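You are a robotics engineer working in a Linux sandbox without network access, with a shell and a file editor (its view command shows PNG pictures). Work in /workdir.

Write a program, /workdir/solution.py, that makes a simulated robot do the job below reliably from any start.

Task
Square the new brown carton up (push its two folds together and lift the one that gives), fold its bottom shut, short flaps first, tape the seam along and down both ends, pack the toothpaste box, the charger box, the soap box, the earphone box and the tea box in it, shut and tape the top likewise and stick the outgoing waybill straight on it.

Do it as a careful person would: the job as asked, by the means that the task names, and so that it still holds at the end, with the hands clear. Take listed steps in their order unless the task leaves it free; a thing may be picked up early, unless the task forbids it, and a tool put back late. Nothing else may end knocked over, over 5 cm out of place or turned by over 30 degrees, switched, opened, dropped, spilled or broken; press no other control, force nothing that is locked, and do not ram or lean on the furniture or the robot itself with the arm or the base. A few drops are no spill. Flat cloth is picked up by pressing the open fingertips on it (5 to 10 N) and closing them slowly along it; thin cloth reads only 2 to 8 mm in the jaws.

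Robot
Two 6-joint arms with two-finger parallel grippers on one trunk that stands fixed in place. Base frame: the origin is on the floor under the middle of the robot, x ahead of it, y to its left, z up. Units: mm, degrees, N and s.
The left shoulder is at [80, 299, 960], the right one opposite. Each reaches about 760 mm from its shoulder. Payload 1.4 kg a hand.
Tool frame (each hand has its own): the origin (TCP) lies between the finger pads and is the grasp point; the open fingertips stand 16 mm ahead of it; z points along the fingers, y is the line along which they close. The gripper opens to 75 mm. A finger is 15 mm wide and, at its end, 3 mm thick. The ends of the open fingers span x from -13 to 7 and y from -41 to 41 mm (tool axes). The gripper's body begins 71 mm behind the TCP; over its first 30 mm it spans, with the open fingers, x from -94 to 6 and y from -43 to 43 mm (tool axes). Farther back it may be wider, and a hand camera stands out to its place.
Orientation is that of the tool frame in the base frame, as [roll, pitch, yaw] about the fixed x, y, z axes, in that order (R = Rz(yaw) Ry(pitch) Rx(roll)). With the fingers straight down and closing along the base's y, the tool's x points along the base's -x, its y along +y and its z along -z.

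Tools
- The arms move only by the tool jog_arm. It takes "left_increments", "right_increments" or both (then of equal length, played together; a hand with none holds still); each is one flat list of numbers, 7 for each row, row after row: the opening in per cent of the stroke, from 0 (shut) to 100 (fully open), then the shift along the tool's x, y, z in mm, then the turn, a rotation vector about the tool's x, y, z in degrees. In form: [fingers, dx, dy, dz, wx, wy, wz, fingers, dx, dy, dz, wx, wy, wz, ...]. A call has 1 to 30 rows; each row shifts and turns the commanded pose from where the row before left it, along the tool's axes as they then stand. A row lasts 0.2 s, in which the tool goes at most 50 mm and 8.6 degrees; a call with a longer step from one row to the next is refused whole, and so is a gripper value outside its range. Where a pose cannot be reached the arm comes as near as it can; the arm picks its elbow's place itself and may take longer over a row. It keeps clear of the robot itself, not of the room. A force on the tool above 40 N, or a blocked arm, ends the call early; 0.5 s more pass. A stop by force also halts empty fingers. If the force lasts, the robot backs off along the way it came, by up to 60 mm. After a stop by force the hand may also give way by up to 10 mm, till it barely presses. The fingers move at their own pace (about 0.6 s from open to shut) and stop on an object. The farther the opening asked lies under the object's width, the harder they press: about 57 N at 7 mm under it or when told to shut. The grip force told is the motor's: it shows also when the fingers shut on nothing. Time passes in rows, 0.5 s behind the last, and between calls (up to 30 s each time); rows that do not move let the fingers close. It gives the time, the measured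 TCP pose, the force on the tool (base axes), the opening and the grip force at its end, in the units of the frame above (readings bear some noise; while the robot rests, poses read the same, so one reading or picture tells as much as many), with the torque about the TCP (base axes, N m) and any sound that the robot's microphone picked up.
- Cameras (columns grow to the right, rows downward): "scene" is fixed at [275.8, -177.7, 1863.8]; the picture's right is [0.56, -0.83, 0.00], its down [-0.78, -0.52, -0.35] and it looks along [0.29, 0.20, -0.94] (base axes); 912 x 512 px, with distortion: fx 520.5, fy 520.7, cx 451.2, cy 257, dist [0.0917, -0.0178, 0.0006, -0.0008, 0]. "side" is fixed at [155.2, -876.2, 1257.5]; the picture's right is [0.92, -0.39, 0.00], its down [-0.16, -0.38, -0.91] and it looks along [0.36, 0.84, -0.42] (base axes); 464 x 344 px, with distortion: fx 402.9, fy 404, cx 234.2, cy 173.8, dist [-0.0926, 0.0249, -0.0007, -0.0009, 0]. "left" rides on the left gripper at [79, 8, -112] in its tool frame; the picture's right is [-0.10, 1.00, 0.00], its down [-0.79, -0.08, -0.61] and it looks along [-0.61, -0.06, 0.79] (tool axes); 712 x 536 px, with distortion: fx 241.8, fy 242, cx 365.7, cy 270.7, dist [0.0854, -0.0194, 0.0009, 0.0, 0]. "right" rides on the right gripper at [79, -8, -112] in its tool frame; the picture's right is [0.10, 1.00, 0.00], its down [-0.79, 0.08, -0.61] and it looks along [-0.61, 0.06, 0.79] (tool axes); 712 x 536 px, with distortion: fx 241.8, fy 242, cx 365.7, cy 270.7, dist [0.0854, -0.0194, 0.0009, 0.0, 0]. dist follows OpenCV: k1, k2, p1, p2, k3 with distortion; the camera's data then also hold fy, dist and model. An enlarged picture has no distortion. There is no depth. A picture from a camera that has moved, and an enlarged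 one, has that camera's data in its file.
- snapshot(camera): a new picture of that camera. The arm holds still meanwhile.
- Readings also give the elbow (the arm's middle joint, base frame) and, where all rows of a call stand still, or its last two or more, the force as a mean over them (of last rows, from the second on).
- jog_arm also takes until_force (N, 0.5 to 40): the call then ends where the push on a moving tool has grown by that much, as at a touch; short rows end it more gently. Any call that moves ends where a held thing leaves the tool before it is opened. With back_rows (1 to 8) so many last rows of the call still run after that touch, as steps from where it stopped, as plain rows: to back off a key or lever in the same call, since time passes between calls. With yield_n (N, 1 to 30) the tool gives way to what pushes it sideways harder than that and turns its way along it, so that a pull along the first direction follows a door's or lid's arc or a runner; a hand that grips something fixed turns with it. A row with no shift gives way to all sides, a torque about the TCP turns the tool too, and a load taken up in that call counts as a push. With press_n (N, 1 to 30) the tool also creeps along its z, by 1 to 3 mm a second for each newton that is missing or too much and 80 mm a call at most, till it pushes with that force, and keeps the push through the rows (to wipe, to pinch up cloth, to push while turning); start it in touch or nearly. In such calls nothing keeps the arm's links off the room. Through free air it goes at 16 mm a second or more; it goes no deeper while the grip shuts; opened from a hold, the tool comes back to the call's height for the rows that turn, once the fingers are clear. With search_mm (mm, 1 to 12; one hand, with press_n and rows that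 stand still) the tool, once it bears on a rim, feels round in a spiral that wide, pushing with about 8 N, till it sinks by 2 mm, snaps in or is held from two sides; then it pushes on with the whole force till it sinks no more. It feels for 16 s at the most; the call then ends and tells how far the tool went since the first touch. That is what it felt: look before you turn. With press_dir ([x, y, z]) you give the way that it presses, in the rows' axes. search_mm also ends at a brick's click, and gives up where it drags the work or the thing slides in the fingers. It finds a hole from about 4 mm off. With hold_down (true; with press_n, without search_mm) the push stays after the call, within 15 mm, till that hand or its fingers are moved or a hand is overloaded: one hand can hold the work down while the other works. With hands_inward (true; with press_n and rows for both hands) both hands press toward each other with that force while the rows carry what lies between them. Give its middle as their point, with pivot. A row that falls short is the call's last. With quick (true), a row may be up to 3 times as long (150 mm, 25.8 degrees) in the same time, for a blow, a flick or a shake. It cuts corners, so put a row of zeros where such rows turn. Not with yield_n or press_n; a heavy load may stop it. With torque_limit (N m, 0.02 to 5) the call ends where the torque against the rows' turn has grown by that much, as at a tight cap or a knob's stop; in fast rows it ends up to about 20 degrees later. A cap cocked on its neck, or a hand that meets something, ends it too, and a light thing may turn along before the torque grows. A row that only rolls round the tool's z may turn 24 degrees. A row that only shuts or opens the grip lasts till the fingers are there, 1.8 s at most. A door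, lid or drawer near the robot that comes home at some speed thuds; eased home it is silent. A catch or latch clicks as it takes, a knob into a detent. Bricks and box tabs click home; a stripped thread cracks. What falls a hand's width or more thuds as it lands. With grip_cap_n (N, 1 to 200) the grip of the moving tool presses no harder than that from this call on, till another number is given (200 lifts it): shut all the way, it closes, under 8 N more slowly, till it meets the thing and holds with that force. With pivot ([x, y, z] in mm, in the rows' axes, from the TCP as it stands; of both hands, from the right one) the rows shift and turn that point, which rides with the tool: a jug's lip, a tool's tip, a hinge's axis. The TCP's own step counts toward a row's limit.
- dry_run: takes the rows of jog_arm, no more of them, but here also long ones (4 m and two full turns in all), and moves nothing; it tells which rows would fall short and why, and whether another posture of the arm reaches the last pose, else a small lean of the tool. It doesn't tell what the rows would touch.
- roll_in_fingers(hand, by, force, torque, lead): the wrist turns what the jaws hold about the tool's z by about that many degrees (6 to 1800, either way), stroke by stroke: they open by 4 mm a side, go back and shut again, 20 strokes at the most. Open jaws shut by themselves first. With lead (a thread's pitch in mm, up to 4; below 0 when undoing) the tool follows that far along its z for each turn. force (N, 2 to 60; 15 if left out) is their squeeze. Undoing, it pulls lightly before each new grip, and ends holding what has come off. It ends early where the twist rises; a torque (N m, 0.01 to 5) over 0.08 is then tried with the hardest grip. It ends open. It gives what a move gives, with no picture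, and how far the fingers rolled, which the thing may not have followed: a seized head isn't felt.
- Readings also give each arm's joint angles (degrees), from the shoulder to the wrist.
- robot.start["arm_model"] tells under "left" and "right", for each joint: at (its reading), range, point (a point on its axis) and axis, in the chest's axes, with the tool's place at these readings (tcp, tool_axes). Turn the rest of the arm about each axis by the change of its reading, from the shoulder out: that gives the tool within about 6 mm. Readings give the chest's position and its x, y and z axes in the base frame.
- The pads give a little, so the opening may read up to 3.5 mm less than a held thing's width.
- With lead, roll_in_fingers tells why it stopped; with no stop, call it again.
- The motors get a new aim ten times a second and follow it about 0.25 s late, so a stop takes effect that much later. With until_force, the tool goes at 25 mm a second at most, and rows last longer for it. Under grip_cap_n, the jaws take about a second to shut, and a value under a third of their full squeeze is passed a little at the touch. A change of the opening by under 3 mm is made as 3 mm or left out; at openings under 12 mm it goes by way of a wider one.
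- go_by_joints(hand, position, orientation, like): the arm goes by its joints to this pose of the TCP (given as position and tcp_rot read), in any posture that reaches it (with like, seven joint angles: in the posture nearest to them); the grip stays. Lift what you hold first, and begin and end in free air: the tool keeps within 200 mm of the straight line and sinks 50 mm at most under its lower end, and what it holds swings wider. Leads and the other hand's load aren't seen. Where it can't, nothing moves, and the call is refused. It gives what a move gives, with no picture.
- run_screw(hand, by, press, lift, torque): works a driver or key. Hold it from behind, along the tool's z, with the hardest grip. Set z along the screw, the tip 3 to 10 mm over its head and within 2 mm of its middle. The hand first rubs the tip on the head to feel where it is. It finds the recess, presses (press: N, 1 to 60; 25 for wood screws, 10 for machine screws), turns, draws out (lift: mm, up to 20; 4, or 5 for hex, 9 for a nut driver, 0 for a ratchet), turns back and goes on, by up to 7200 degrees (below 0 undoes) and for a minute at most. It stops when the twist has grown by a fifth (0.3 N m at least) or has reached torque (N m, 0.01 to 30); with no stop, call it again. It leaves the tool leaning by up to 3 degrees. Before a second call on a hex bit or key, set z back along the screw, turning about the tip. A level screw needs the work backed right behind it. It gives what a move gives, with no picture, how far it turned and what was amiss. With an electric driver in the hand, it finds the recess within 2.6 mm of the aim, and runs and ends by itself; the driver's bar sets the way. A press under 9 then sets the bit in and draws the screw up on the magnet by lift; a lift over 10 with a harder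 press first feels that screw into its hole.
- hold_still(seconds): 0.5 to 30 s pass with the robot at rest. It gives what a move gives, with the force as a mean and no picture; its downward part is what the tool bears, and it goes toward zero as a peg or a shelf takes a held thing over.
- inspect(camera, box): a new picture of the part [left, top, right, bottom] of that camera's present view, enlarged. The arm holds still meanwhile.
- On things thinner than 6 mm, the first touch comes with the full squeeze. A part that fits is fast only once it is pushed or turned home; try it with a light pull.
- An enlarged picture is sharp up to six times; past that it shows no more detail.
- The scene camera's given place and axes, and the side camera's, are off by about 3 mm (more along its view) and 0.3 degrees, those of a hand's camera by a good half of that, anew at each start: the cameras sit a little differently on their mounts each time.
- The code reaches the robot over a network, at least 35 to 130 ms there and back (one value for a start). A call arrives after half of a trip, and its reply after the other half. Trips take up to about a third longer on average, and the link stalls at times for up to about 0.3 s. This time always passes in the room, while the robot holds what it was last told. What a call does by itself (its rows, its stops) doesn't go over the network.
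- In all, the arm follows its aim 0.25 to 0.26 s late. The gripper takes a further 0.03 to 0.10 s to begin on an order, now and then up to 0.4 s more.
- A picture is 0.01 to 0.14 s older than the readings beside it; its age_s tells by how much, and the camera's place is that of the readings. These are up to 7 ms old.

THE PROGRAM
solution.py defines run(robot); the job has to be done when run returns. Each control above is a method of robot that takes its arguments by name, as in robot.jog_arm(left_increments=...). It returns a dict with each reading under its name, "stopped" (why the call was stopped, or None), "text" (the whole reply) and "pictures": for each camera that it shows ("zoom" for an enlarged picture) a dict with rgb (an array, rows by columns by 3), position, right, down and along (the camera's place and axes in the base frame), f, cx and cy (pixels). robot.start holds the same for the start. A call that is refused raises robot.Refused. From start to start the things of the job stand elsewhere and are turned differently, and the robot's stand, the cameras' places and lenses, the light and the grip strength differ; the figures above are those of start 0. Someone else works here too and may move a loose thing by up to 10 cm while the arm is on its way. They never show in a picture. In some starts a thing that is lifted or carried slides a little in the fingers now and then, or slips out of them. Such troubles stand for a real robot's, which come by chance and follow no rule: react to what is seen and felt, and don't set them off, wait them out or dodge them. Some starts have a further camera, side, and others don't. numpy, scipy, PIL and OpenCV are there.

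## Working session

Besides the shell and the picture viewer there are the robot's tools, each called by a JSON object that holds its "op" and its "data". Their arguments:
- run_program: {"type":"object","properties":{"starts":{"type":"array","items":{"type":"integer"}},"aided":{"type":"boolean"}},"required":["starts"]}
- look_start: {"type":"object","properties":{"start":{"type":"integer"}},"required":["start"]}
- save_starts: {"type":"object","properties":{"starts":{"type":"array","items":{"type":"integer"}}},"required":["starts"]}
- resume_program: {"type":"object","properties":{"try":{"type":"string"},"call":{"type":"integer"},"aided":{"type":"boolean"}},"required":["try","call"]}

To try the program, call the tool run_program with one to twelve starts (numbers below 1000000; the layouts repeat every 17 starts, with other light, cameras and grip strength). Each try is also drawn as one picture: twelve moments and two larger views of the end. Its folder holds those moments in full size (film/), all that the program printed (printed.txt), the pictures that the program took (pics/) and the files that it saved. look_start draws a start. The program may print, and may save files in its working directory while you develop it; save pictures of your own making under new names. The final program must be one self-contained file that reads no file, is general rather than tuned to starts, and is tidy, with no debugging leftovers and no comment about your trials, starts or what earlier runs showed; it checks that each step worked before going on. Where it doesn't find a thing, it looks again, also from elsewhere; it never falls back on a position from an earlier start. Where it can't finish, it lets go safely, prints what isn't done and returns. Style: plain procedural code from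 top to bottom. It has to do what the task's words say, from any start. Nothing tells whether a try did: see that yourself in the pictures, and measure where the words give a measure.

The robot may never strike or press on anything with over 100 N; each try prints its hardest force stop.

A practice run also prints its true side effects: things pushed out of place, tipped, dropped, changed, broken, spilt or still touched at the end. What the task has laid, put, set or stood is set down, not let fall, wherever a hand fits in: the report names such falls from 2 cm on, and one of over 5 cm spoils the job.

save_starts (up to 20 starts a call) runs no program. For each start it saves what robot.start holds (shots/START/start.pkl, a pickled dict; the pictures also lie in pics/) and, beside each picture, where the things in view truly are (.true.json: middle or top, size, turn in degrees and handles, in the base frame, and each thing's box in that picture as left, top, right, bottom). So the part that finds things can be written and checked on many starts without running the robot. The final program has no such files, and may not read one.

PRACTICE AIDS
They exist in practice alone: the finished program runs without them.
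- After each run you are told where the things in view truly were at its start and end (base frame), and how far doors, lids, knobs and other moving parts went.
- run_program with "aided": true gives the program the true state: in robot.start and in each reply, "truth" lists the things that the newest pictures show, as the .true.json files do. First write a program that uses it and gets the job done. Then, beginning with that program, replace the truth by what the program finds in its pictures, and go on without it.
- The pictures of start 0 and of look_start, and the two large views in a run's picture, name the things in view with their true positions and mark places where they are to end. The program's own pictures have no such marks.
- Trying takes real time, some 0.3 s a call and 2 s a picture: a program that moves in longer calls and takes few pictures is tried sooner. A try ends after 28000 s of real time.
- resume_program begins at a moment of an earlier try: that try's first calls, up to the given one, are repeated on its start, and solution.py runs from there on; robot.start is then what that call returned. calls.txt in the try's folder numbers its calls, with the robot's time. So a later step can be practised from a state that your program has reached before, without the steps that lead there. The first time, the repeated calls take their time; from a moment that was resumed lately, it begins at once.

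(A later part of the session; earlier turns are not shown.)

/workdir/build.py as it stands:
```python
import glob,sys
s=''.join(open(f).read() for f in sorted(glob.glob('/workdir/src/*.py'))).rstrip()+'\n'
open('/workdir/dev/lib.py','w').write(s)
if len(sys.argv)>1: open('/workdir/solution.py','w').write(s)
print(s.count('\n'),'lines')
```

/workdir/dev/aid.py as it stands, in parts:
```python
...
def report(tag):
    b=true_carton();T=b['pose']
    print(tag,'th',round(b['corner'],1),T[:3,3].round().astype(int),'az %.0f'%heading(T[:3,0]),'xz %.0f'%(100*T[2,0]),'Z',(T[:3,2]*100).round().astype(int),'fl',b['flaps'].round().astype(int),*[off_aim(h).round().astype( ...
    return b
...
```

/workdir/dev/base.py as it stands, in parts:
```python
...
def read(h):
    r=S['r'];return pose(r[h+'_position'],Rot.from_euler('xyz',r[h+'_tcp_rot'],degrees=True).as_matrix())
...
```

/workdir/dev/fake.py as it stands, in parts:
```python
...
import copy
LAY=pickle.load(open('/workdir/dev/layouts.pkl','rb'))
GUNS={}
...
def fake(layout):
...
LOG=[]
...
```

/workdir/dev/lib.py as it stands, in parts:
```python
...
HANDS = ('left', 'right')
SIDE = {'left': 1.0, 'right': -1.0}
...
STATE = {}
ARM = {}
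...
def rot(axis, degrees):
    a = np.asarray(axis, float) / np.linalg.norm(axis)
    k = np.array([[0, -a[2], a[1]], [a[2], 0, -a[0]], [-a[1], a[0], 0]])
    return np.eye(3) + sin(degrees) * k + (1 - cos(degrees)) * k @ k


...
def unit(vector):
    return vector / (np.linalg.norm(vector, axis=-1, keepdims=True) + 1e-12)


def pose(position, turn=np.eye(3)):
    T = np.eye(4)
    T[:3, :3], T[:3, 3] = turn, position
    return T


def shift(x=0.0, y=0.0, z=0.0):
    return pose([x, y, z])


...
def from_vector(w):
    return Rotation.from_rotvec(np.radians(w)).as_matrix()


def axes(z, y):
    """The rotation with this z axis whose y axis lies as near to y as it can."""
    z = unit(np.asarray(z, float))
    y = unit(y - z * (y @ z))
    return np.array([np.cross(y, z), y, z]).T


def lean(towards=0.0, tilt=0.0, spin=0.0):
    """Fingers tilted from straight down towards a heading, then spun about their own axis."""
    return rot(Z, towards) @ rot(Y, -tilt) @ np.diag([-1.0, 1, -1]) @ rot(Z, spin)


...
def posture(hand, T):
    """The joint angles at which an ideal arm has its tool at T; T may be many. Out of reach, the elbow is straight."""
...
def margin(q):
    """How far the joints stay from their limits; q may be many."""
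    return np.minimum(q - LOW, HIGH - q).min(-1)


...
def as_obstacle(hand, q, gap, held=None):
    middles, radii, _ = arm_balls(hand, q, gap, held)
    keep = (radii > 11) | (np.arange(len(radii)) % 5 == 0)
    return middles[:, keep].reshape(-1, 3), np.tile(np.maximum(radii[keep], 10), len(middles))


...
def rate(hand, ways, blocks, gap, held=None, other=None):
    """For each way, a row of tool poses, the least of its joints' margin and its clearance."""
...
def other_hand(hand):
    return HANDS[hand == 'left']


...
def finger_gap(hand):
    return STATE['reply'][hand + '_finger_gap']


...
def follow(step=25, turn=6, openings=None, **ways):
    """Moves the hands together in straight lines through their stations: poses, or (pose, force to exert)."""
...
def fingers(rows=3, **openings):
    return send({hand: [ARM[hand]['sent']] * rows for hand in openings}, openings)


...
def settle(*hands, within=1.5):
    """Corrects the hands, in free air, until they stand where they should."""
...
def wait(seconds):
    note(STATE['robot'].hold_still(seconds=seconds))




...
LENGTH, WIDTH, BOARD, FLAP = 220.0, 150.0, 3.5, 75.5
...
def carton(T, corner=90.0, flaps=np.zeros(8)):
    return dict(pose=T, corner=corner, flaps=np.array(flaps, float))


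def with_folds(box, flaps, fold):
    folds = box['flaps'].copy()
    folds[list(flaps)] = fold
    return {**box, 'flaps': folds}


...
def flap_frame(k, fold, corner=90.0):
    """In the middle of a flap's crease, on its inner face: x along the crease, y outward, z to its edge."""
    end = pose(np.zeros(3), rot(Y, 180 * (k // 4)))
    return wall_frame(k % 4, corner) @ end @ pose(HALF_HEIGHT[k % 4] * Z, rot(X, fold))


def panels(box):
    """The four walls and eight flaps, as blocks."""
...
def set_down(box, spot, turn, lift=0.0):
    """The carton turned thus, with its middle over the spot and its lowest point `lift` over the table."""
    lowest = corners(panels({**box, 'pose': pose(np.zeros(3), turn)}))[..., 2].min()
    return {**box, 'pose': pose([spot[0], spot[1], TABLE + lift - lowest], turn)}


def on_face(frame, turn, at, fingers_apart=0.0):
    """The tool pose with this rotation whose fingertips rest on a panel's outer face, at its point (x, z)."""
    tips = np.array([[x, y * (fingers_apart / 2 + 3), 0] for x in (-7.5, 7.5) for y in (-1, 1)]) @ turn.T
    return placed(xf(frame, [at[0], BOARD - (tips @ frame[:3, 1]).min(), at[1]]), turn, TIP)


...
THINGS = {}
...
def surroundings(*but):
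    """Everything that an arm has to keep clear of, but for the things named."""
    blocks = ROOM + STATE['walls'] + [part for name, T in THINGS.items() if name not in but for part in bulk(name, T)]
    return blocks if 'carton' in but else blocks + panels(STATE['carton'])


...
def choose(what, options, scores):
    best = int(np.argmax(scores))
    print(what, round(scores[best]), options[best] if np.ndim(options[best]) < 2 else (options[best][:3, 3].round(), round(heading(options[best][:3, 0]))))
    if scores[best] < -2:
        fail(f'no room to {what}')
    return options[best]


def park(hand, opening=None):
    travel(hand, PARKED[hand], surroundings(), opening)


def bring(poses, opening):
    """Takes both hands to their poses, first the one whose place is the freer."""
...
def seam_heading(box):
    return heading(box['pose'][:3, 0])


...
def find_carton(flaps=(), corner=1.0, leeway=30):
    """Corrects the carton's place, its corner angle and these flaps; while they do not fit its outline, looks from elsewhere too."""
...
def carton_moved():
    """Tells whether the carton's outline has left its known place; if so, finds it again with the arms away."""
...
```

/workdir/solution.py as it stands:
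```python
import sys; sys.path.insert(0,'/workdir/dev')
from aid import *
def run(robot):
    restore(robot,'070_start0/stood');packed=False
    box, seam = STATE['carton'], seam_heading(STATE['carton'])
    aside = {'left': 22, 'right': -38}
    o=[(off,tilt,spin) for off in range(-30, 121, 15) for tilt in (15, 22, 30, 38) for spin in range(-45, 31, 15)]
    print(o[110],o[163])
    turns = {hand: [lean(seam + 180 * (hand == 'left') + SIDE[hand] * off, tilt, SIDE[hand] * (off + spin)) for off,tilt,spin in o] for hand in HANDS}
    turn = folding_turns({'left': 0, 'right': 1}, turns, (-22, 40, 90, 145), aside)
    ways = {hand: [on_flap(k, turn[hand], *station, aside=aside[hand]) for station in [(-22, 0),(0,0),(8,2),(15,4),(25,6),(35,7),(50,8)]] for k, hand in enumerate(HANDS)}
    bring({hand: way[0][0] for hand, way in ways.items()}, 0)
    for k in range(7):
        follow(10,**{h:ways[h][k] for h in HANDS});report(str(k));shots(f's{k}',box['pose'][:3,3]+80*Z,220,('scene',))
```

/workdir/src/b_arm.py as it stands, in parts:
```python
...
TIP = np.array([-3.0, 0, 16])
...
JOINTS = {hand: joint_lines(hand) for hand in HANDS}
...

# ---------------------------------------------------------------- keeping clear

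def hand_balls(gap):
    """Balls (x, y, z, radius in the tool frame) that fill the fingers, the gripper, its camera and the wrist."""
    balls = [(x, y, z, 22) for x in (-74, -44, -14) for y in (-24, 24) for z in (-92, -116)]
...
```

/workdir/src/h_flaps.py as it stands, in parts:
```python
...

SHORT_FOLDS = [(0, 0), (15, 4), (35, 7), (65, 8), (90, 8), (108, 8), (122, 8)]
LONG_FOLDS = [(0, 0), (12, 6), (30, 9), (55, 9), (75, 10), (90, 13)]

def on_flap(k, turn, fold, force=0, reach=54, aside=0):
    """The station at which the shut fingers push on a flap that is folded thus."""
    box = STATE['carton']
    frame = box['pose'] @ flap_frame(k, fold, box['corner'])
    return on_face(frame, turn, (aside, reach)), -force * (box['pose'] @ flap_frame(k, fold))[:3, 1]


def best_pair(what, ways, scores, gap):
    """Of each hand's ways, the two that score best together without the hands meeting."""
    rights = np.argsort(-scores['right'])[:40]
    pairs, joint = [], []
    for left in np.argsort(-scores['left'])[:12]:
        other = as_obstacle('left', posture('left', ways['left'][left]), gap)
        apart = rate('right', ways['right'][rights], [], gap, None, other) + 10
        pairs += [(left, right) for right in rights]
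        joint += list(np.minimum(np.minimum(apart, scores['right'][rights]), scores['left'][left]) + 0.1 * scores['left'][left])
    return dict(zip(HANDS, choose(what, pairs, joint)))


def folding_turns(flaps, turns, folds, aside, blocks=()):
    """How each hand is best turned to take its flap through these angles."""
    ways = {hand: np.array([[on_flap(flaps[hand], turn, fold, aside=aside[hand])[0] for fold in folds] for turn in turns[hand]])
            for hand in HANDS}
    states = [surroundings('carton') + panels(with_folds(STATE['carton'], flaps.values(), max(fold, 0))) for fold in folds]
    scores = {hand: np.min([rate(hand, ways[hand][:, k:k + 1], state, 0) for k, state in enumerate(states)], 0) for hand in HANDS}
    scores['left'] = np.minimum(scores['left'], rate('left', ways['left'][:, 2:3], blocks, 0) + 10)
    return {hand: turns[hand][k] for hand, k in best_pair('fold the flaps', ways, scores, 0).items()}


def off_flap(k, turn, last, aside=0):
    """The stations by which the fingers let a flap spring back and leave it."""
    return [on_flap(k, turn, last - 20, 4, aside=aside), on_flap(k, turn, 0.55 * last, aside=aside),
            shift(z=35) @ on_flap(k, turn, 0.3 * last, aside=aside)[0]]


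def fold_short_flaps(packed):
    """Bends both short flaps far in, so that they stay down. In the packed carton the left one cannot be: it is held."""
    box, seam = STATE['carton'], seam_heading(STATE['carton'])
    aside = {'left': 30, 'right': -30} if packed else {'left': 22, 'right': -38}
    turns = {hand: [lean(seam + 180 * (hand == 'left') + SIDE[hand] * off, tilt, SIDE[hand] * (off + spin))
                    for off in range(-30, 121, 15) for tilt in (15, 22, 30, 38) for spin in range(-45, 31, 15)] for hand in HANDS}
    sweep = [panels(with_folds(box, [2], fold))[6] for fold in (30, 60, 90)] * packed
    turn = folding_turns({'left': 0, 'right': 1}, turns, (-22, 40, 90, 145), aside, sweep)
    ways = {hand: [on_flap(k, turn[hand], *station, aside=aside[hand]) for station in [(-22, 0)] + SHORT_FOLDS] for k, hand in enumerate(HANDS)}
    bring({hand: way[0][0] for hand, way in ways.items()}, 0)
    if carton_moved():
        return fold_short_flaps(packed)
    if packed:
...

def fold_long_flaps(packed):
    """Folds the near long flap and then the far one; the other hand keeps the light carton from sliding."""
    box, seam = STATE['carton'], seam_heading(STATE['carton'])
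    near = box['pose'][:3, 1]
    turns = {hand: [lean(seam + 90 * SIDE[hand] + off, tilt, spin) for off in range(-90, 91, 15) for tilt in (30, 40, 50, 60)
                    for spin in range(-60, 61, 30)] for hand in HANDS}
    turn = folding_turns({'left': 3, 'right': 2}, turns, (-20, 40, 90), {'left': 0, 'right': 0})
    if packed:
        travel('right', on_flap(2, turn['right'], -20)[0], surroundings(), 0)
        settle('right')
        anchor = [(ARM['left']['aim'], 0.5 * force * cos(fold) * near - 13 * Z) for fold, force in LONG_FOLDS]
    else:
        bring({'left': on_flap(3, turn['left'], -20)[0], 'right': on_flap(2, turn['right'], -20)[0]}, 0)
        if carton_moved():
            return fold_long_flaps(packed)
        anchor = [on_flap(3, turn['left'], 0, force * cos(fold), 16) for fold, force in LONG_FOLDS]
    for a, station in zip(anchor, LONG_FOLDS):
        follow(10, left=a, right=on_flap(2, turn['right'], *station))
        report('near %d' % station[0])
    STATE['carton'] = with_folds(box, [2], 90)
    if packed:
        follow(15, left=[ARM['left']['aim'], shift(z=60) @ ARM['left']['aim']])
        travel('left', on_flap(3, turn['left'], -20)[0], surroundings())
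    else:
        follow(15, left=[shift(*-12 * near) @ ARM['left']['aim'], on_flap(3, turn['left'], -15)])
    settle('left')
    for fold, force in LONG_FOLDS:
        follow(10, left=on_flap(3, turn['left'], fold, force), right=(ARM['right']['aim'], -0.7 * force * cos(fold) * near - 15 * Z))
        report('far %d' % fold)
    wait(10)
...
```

```bash
cd /workdir; python3 - <<'E'
s=open('src/h_flaps.py').read()
a=s.index('def best_pair');b=s.index('def fold_long_flaps')
s=s[:a]+'''def best_pair(what, ways, scores, gap):
    """Of each hand's ways, the two that score best together without the hands meeting."""
    rights = np.argsort(-scores['right'])[:40]
    pairs, joint = [], []
    for left in np.argsort(-scores['left'])[:12]:
        other = as_obstacle('left', posture('left', ways['left'][left]), gap)
        apart = rate('right', ways['right'][rights], [], gap, None, other) + 10
        pairs += [(left, right) for right in rights]
        joint += list(np.minimum(np.minimum(apart, scores['right'][rights]), scores['left'][left]) + 0.1 * scores['left'][left])
    return dict(zip(HANDS, choose(what, pairs, joint)))


def folding_ways(hand, k, turns, folds, aside=0):
    """The poses with which a hand, turned in each of these ways, takes a flap through these angles, and their scores."""
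    ways = np.array([[on_flap(k, turn, fold, aside=aside)[0] for fold in folds] for turn in turns])
    states = [surroundings('carton') + panels(with_folds(STATE['carton'], [k], max(fold, 0))) for fold in folds]
    return ways, np.min([rate(hand, ways[:, j:j + 1], state, 0) for j, state in enumerate(states)], 0)


def pinching_ways(hand, k, s):
    """The ways in which a hand can come down on a standing flap and pinch it at s along its crease, and their scores."""
    box = STATE['carton']
    frame = box['pose'] @ flap_frame(k, box['flaps'][k], box['corner'])
    grips = [frame @ pose([s, BOARD / 2, 56], rot(Y, slant) @ axes(-Z, flip * Y)) for slant in range(-45, 46, 15) for flip in (1, -1)]
    ways = np.array([[shift(z=60) @ T, T] for T in grips])
    return ways, rate(hand, ways, surroundings('carton') + panels(box)[4:6], 45)


def off_flap(k, turn, last, aside=0):
    """The stations by which the fingers let a flap spring back and leave it."""
    return [on_flap(k, turn, last - 20, 4, aside=aside), on_flap(k, turn, 0.55 * last, aside=aside),
            shift(z=35) @ on_flap(k, turn, 0.3 * last, aside=aside)[0]]


def fold_short_flap(hand, aside, stay=False):
    """Bends a hand's short flap far in, so that it stays down, or else keeps holding it shut.
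    The other hand holds the near long flap, so the push squares the carton rather than flattening it."""
    box, k, holder, side = STATE['carton'], HANDS.index(hand), other_hand(hand), SIDE[hand]
    turns = [lean(seam_heading(box) + 180 * (k == 0) + side * off, tilt, side * (off + spin))
             for off in range(-30, 121, 15) for tilt in (8, 15, 22, 30, 38) for spin in range(-45, 31, 15)]
    ways, scores = {}, {}
    ways[hand], scores[hand] = folding_ways(hand, k, turns, (-22, 40, 95) if stay else (-22, 40, 90, 145), aside)
    ways[holder], scores[holder] = pinching_ways(holder, 2, -70 * side)
    if stay:
        sweep = [panels(with_folds(box, [2], fold))[6] for fold in (30, 60, 90)]
        scores[hand] = np.minimum(scores[hand], rate(hand, ways[hand][:, 2:], sweep, 0) + 10)
    best = best_pair('fold a short flap', ways, scores, 20)
    turn, (above, pinch) = turns[best[hand]], ways[holder][best[holder]]
    bring({hand: ways[hand][best[hand]][0], holder: above}, {hand: 0, holder: 60})
    if carton_moved():
        return fold_short_flap(hand, aside, stay)
    follow(12, **{holder: pinch})
    settle(holder)
    fingers(5, **{holder: 0})
    report('pinched %.1f' % finger_gap(holder))
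    pushes = [on_flap(k, turn, *station, aside=aside) for station in (SHORT_FOLDS[:4] + [(98, 11)] if stay else SHORT_FOLDS)]
    for push in pushes:
        follow(10, **{hand: push, holder: (pinch, -push[1] * [1, 1, 0] - 3 * Z)})
        report('short')
    if not stay:
        wait(12)
        follow(12, **{hand: off_flap(k, turn, 122, aside), holder: pinch})
    follow(**{holder: pinch})
    fingers(4, **{holder: 60})
    follow(15, **{holder: above})
    STATE['carton'] = with_folds({**box, 'corner': np.clip(box['corner'], 88, 92)}, [k], 90)
    if not stay:
        for hand in HANDS:
            park(hand)
        find_carton()
    report('short rest')


'''+s[b:]
s=s.replace("""    turn = folding_turns({'left': 3, 'right': 2}, turns, (-20, 40, 90), {'left': 0, 'right': 0})
""","""    ways, scores = {}, {}
    for hand, k in (('left', 3), ('right', 2)):
        ways[hand], scores[hand] = folding_ways(hand, k, turns[hand], (-20, 40, 90))
    turn = {hand: turns[hand][k] for hand, k in best_pair('fold the long flaps', ways, scores, 0).items()}
""")
open('src/h_flaps.py','w').write(s)
E
python3 build.py; cat > t17.py <<'E'
import sys; sys.path.insert(0,'/workdir/dev')
from fake import *
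for site in [(405,-50,141),(420,-50,141),(435,-35,141),(435,-35,146)]:
  out=[]
  for top in (0,1):
   for hand,a in (('right',0),('right',15),('right',30),('left',-25),('left',0),('left',25))[:6 if top else 4]:
    r=fake(9);THINGS.clear();STATE['walls']=STATE['walls'][:2]
    STATE['carton']=set_down(carton(np.eye(4),92 if top else 82,[0,90*(hand=='left'),0,0]+[90*top]*4),site[:2],rot(Z,site[2]))
    try:fold_short_flap(hand,a,top and hand=='left')
    except RuntimeError as e:LOG.append('X')
    out+=[f'{top}{hand[0]}{a}='+','.join(LOG).replace('fold:','')]
  print(site,*out)
E
time python3 t17.py
```

```text
1618 lines
(405, -50, 141) 0r0=11 0r15=10 0r30=7 0l-25=8 1r0=16 1r15=12 1r30=8 1l-25=20 1l0=21 1l25=22
(420, -50, 141) 0r0=11 0r15=8 0r30=7,X 0l-25=8 1r0=16 1r15=10 1r30=5 1l-25=20 1l0=21 1l25=22
(435, -35, 141) 0r0=9 0r15=3,X 0r30=2,X 0l-25=7 1r0=12 1r15=9 1r30=2 1l-25=20 1l0=21 1l25=22
(435, -35, 146) 0r0=7 0r15=-0 0r30=1,X 0l-25=8 1r0=8 1r15=8 1r30=2 1l-25=20 1l0=21 1l25=22
real	0m21.779s
user	0m20.767s
sys	0m0.434s
```

```bash
cd /workdir; cat > t17.py <<'E'
import sys; sys.path.insert(0,'/workdir/dev')
from fake import *
import traceback
for site in [(420,-50,141),(435,-35,141),(420,-70,130),(420,-50,120),(420,-50,105)]:
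   for hand,a in (('right',25),('left',-25)):
    r=fake(9);THINGS.clear();STATE['walls']=STATE['walls'][:2]
    STATE['carton']=set_down(carton(np.eye(4),82,[0,90*(hand=='left'),0,0]+[0]*4),site[:2],rot(Z,site[2]))
    bp=lib.best_pair
    def spy(w,ways,scores,g):
        b=bp(w,ways,scores,g);LOG.append(str({h:(round(scores[h].max()),round(scores[h][b[h]]),margin(posture(h,ways[h][b[h]])).round().tolist(),posture(h,ways[h][b[h]][0]).round().tolist()) for h in HANDS}));return b
    lib.best_pair=spy
    try:fold_short_flap(hand,a)
    except RuntimeError as e:LOG.append(str(e)+str([f.lineno for f in traceback.extract_tb(e.__traceback__)[1:2]]))
    lib.best_pair=bp
    print(site,hand,*LOG)
E
python3 t17.py
```

```text
(420, -50, 141) right fold:6 {'left': (25, 25, [25.0, 40.0], [57.0, 21.0, 67.0, 63.0, 99.0, 16.0]), 'right': (4, 4, [6.0, 9.0, 20.0, 29.0], [23.0, 40.0, 51.0, 82.0, 90.0, -88.0])}
(420, -50, 141) left fold:8 {'left': (18, 13, [35.0, 33.0, 39.0, 50.0], [46.0, 4.0, 101.0, 53.0, 93.0, 51.0]), 'right': (20, 7, [7.0, 21.0], [29.0, 21.0, 66.0, 81.0, 118.0, 65.0])}
(435, -35, 141) right fold:2 {'left': (26, 26, [26.0, 40.0], [54.0, 20.0, 69.0, 62.0, 97.0, 13.0]), 'right': (0, 0, [-0.0, 4.0, 17.0, 26.0], [24.0, 48.0, 36.0, 88.0, 90.0, -87.0])} the right arm cannot reach [ 485. -107. 1023.][1335]
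(435, -35, 141) left fold:7 {'left': (18, 11, [41.0, 39.0, 46.0, 57.0], [38.0, 2.0, 104.0, 47.0, 75.0, 3.0]), 'right': (19, 13, [13.0, 28.0], [36.0, 21.0, 70.0, 75.0, 133.0, 69.0])}
(420, -70, 130) right fold:7 {'left': (26, 26, [27.0, 41.0], [56.0, 20.0, 69.0, 61.0, 93.0, 5.0]), 'right': (5, 5, [5.0, 8.0, 19.0, 28.0], [17.0, 37.0, 53.0, 83.0, 85.0, -68.0])}
(420, -70, 130) left fold:6 {'left': (18, 11, [37.0, 35.0, 42.0, 53.0], [39.0, 7.0, 99.0, 51.0, 71.0, -7.0]), 'right': (8, 4, [4.0, 19.0], [35.0, 17.0, 75.0, 84.0, 135.0, 83.0])}
(420, -50, 120) right fold:9 {'left': (26, 26, [29.0, 43.0], [50.0, 13.0, 78.0, 59.0, 85.0, -8.0]), 'right': (6, 6, [6.0, 7.0, 17.0, 27.0], [19.0, 34.0, 58.0, 82.0, 85.0, -56.0])} the right arm cannot reach [ 441. -136. 1022.][1335]
(420, -50, 120) left fold:-4 no room to fold a short flap[1320]
(420, -50, 105) right fold:12 {'left': (25, 25, [25.0, 39.0], [44.0, 12.0, 78.0, 63.0, 75.0, -27.0]), 'right': (10, 10, [13.0, 14.0, 23.0, 33.0], [15.0, 24.0, 73.0, 75.0, 77.0, -44.0])}
(420, -50, 105) left fold:5 {'left': (15, 15, [19.0, 18.0, 26.0, 36.0], [28.0, 20.0, 81.0, 69.0, 71.0, -15.0]), 'right': (4, 4, [4.0, 17.0], [5.0, 18.0, 88.0, 84.0, 46.0, 76.0])}
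```

```bash
cd /workdir; python3 - <<'E'
s=open('src/b_arm.py').read()
s=s.replace('''

# ---------------------------------------------------------------- keeping clear
''','''

def eased(hand, T):
    """The pose T, with the fingers leaned away from the shoulder about their tips as far as the wrist needs; T may be many."""
    poses, angles = np.reshape(T, (-1, 4, 4)), np.arange(0, 25, 3)
    tips = poses[:, :3] @ np.r_[TIP, 1]
    pivots = unit(np.cross(tips - JOINTS[hand][0][0], Z))
    tries = np.array([poses] * len(angles))
    tries[..., :3, :3] = [from_vector(pivots * angle) @ poses[:, :3, :3] for angle in angles]
    tries[..., :3, 3] = tips - tries[..., :3, :3] @ TIP
    best = np.argmax(np.minimum(margin(posture(hand, tries)), 14) - angles[:, None] / 20, 0)
    return tries[best, np.arange(len(poses))].reshape(np.shape(T))


def lifted(hand, by, T=None):
    """The pose so far above T, or else above the hand's present aim."""
    return eased(hand, shift(z=by) @ (ARM[hand]['aim'] if T is None else T))


# ---------------------------------------------------------------- keeping clear
''')
open('src/b_arm.py','w').write(s)
s=open('src/h_flaps.py').read()
s=s.replace('''def on_flap(k, turn, fold, force=0, reach=54, aside=0):
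    """The station at which the shut fingers push on a flap that is folded thus."""
    box = STATE['carton']
    frame = box['pose'] @ flap_frame(k, fold, box['corner'])
    return on_face(frame, turn, (aside, reach)), -force''','''def on_flap(k, turn, fold, force=0, reach=54, aside=0):
    """The station at which the shut fingers push on a flap that is folded thus."""
    box = STATE['carton']
    frame = box['pose'] @ flap_frame(k, fold, box['corner'])
    return eased(FOLDER[k], on_face(frame, turn, (aside, reach))), -force''')
s=s.replace("SHORT_FOLDS = [","FOLDER = ('left', 'right', 'right', 'left')\nSHORT_FOLDS = [")
s=s.replace('''def folding_ways(hand, k, turns, folds, aside=0):
    """The poses with which a hand, turned in each of these ways, takes a flap through these angles, and their scores."""
    ways = np.array([[on_flap(k, turn, fold, aside=aside)[0] for fold in folds] for turn in turns])
    states = [surroundings('carton') + panels(with_folds(STATE['carton'], [k], max(fold, 0))) for fold in folds]
''','''def folding_ways(k, turns, folds, aside=0):
    """The poses with which a hand, turned in each of these ways, takes a flap through these angles, and their scores."""
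    box, hand = STATE['carton'], FOLDER[k]
    frames = [box['pose'] @ flap_frame(k, fold, box['corner']) for fold in folds]
    ways = eased(hand, [[on_face(frame, turn, (aside, 54)) for frame in frames] for turn in turns])
    states = [surroundings('carton') + panels(with_folds(box, [k], max(fold, 0))) for fold in folds]
''')
s=s.replace("folding_ways(hand, k, turns","folding_ways(k, turns")
s=s.replace("[[shift(z=60) @ T, T] for T in grips]","[[lifted(hand, 60, T), T] for T in grips]")
s=s.replace("shift(z=35) @ on_flap(k, turn, 0.3 * last, aside=aside)[0]]","lifted(FOLDER[k], 35, on_flap(k, turn, 0.3 * last, aside=aside)[0])]")
s=s.replace("shift(z=60) @ ARM['left']['aim']","lifted('left', 60)")
s=s.replace("def fold_short_flap(hand, aside, stay=False):","def fold_short_flap(k, aside, stay=False):").replace("return fold_short_flap(hand, aside, stay)","return fold_short_flap(k, aside, stay)")
s=s.replace("    box, k, holder, side = STATE['carton'], HANDS.index(hand), other_hand(hand), SIDE[hand]\n","    box, hand = STATE['carton'], FOLDER[k]\n    holder, side = other_hand(hand), SIDE[hand]\n")
s=s.replace("Bends a hand's short flap","Bends a short flap")
open('src/h_flaps.py','w').write(s)
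s=open('src/j_tape.py').read()
s=s.replace("shift(z=60) @ ARM['left']['aim']","lifted('left', 60)")
open('src/j_tape.py','w').write(s)
E
python3 build.py; sed -i "s/fold_short_flap(hand,a)/fold_short_flap(HANDS.index(hand),a)/; s/(420,-70,130),(420,-50,120),(420,-50,105)/(450,-20,141),(405,-50,141)/" t17.py; python3 t17.py
```

```text
1639 lines
(420, -50, 141) right fold:15 {'left': (25, 16, [50.0, 63.0], [59.0, 7.0, 91.0, 38.0, 104.0, 14.0]), 'right': (14, 14, [18.0, 15.0, 16.0, 14.0], [21.0, 31.0, 65.0, 70.0, 87.0, -90.0])}
(420, -50, 141) left fold:12 {'left': (18, 15, [35.0, 32.0, 38.0, 49.0], [44.0, 6.0, 99.0, 53.0, 86.0, 36.0]), 'right': (20, 13, [16.0, 13.0], [23.0, 14.0, 76.0, 72.0, 103.0, 61.0])}
(435, -35, 141) right fold:13 {'left': (26, 16, [51.0, 64.0], [56.0, 6.0, 93.0, 37.0, 102.0, 12.0]), 'right': (11, 11, [20.0, 18.0, 19.0, 16.0], [21.0, 34.0, 60.0, 68.0, 83.0, -76.0])}
(435, -35, 141) left fold:11 {'left': (18, 17, [32.0, 28.0, 34.0, 45.0], [39.0, 9.0, 96.0, 56.0, 79.0, 17.0]), 'right': (19, 10, [15.0, 10.0], [24.0, 19.0, 69.0, 73.0, 104.0, 63.0])}
(450, -20, 141) right fold:10 {'left': (26, 16, [51.0, 63.0], [52.0, 5.0, 94.0, 37.0, 99.0, 9.0]), 'right': (8, 8, [21.0, 19.0, 19.0, 15.0], [22.0, 38.0, 55.0, 67.0, 84.0, -74.0])}
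(450, -20, 141) left fold:11 {'left': (18, 17, [31.0, 27.0, 34.0, 44.0], [35.0, 10.0, 95.0, 57.0, 78.0, 13.0]), 'right': (17, 13, [14.0, 13.0], [37.0, 17.0, 78.0, 70.0, 107.0, -104.0])}
(405, -50, 141) right fold:16 {'left': (26, 16, [49.0, 63.0], [61.0, 6.0, 93.0, 39.0, 105.0, 16.0]), 'right': (15, 15, [15.0, 17.0, 18.0, 16.0], [22.0, 31.0, 65.0, 73.0, 87.0, -89.0])}
(405, -50, 141) left fold:12 {'left': (18, 15, [35.0, 33.0, 40.0, 50.0], [46.0, 3.0, 102.0, 53.0, 87.0, 37.0]), 'right': (19, 14, [17.0, 14.0], [24.0, 11.0, 79.0, 71.0, 104.0, 62.0])}
```

```bash
cd /workdir; ls; wc -l src/*.py; cat build.py; cat solution.py; cat dev/aid.py
```

```text
a.txt
an1.py
an10.py
an11.py
an12.py
an13.py
an2.py
an3.py
an4.py
an5.py
an6.py
an7.py
an8.py
an9.py
b.txt
build.py
cn.py
dev
mont.py
pics
runs
shots
solution.py
src
start0
t1.py
t10.py
t11.py
t12.py
t13.py
t14.py
t15.py
t16.py
t17.py
t18.py
t2.py
t3.py
t4.py
t5.py
t6.py
t7.py
t8.py
t9.py
view
  106 src/a_base.py
  354 src/b_arm.py
   66 src/c_carton.py
   74 src/c_room.py
  156 src/d_see.py
  278 src/e_find.py
  241 src/g_open.py
  131 src/h_flaps.py
   80 src/i_pick.py
  153 src/j_tape.py
 1639 total
import glob,sys
s=''.join(open(f).read() for f in sorted(glob.glob('/workdir/src/*.py'))).rstrip()+'\n'
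open('/workdir/dev/lib.py','w').write(s)
if len(sys.argv)>1: open('/workdir/solution.py','w').write(s)
print(s.count('\n'),'lines')
import sys; sys.path.insert(0,'/workdir/dev')
from aid import *
def run(robot):
    restore(robot,'070_start0/stood');packed=False
    box, seam = STATE['carton'], seam_heading(STATE['carton'])
    aside = {'left': 22, 'right': -38}
    o=[(off,tilt,spin) for off in range(-30, 121, 15) for tilt in (15, 22, 30, 38) for spin in range(-45, 31, 15)]
    print(o[110],o[163])
    turns = {hand: [lean(seam + 180 * (hand == 'left') + SIDE[hand] * off, tilt, SIDE[hand] * (off + spin)) for off,tilt,spin in o] for hand in HANDS}
    turn = folding_turns({'left': 0, 'right': 1}, turns, (-22, 40, 90, 145), aside)
    ways = {hand: [on_flap(k, turn[hand], *station, aside=aside[hand]) for station in [(-22, 0),(0,0),(8,2),(15,4),(25,6),(35,7),(50,8)]] for k, hand in enumerate(HANDS)}
    bring({hand: way[0][0] for hand, way in ways.items()}, 0)
    for k in range(7):
        follow(10,**{h:ways[h][k] for h in HANDS});report(str(k));shots(f's{k}',box['pose'][:3,3]+80*Z,220,('scene',))
from lib import *
import lib, pickle, time
from PIL import Image
np.set_printoptions(precision=1,suppress=True,linewidth=170)
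ERR16={'left':np.array([0.02,0.13,0.12,-0.37,-0.12,-0.43,-2.,0.09,-0.53]),'right':np.array([0.43,0.36,-0.42,0.25,0.94,-1.0,0.32,0.8,0.])}
TR={}
def truths(cams=('scene','side')):
    seen={}
    for c in cams:
        try: seen.update({t['name']:t for t in STATE['robot'].snapshot(camera=c)['truth']})
        except STATE['robot'].Refused: pass
    TR.update(seen);return seen
def true_carton():
    """in the frame whose z points to the bottom end (or the top, once STATE['flipped']), x towards the left wall"""
    t=truths();n='new brown carton';get=lambda s:t.get((n+' '+s).strip())
    sides=['left','right','back','front']
    P=[get('left wall'),get('right wall'),get('back wall'),get('')]+[get(f'{s} {e} flap') for e in('bottom','top') for s in sides]
    old=STATE.get('true flaps',np.zeros(8));fl=np.array([p['now'] if p else o for p,o in zip(P[4:],old)]);STATE['true flaps']=fl
    th=P[0]['now'] if P[0] else P[1]['now'] if P[1] else 180-P[2]['now'] if P[2] else STATE.get('true corner',90.);STATE['true corner']=th
    # x to the left wall, z to the bottom: y points from the back wall to the front wall
    order=[0,1,3,2];P=[P[4*j+i] for j in range(3) for i in order];fl=fl[[0,1,3,2,4,5,7,6]]
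    C=np.array([b[0] for b in panels(carton(np.eye(4),th,fl))]);k=[i for i,p in enumerate(P) if p]
    A=C[k];B=np.array([P[i]['centre'] for i in k])
    R=Rotation.align_vectors(B-B.mean(0),A-A.mean(0))[0].as_matrix();T=pose(B.mean(0)-R@A.mean(0),R)
    if STATE.get('flipped'):T=T@pose([0,0,0],rot(X,180));th=180-th;fl=fl[[5,4,7,6,1,0,3,2]]
    return carton(T,th,fl)
def report(tag):
    b=true_carton();T=b['pose']
    print(tag,'th',round(b['corner'],1),T[:3,3].round().astype(int),'az %.0f'%heading(T[:3,0]),'xz %.0f'%(100*T[2,0]),'Z',(T[:3,2]*100).round().astype(int),'fl',b['flaps'].round().astype(int),*[off_aim(h).round().astype(int) for h in HANDS],'give',*[int(np.linalg.norm(ARM[h]['sent'][:3,3]-reading(h)[:3,3])) for h in HANDS],*STATE['heard']);STATE['heard'].clear()
    return b
def fake_find():
    b=report('seen');T=b['pose'];az=heading(T[:3,0]);R=rot(Z,-az)@T[:3,:3]
    a=np.degrees(np.arctan2(R[2,1],R[1,1]));STATE['carton']=set_down(b,T[:2,3],rot(Z,az)@rot(X,90*round(a/90)));return STATE['carton']
def hook():
    lib.report=report;lib.save=save
def save(name='state'):
    STATE.pop('last views',None)
    for v in STATE['whole'].values():v.pop('tint',None)
    pickle.dump((ARM,THINGS,{k:v for k,v in STATE.items() if k not in('robot','reply')}),open(name+'.pkl','wb'));print('saved',name,'at',STATE['reply']['clock'])
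def restore(robot,path):
    begin(robot);hook();a,t,s=pickle.load(open('/workdir/runs/'+path+'.pkl','rb'));ARM.update(a);THINGS.update(t);STATE.update(s)
def _proj(c,P):
    q=(np.atleast_2d(P)-c['position'])@np.array([c['right'],c['down'],c['along']]).T
    return q[:,:2]/q[:,2:]*c['f']+[c['cx'],c['cy']]
def shots(name,P,r=200,cams=('side',)):
    for cam in cams:
        c=STATE.setdefault('cams',{}).get(cam)
        if c is None:c=STATE['cams'][cam]=STATE['robot'].snapshot(camera=cam)['pictures'][cam]
        u=_proj(c,P)[0];k=r*c['f']/np.linalg.norm(np.array(P)-c['position']);H,W=c['rgb'].shape[:2]
        p=STATE['robot'].inspect(camera=cam,box=[int(v) for v in(max(0,u[0]-k),max(0,u[1]-k),min(W,u[0]+k),min(H,u[1]+k))])['pictures']['zoom']
        Image.fromarray(p['rgb']).save(f'{name}_{cam}.png')
def check_things():
    tr=truths();o=[]
    for n,T in THINGS.items():
        k={'gun':'blue tape gun','feeder':'outgoing waybill'}.get(n,n);at={'gun':[93.9,16.4,0],'feeder':[-36,0,0]}.get(n,[0,0,0])
        if k in tr:o+=[n[:5],np.r_[(xf(T,at)-tr[k]['centre'])[:2],wrap(heading(T[:,0])-tr[k]['yaw']-90*(n=='feeder'),180)].round().astype(int)]
    print(*o)
def check_gun(grip):
    g=truths(('scene','side','right')).get('blue tape gun');G=where('right')@inv(grip)
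    if g:print('   gun true-model (gun axes)',G[:3,:3].T@(g['centre']-xf(G,[93.9,16.4,29])),g.get('tilt'))
def snap(name,cam):
    Image.fromarray(STATE['robot'].snapshot(camera=cam)['pictures'][cam]['rgb']).save(name+'.png')
def ends(tag='',hands=(('left',1),('right',-1))):
    C=STATE['carton']['pose']
    for hand,s in hands:
        target=xf(C,[112*s,0,20])
        turns=[lean(heading(-s*C[:3,0])+o,t,sp) for o in range(-60,61,15) for t in (30,40,50,60,70) for sp in range(-180,180,30)]
        poses=np.array([placed(target-d*R@SIGHT,R,CAMERA_AT) for R in turns for d in (200,240)])
        sc=rate(hand,poses[:,None],surroundings(),75)
        k=np.argmax(np.minimum(sc,10)+20*((poses[:,:3,:3]@SIGHT)@(-s*C[:3,0])))
        travel(hand,poses[k],surroundings(),100);wait(.6)
        shots(tag+'end',target,110,(hand,));park(hand)
```

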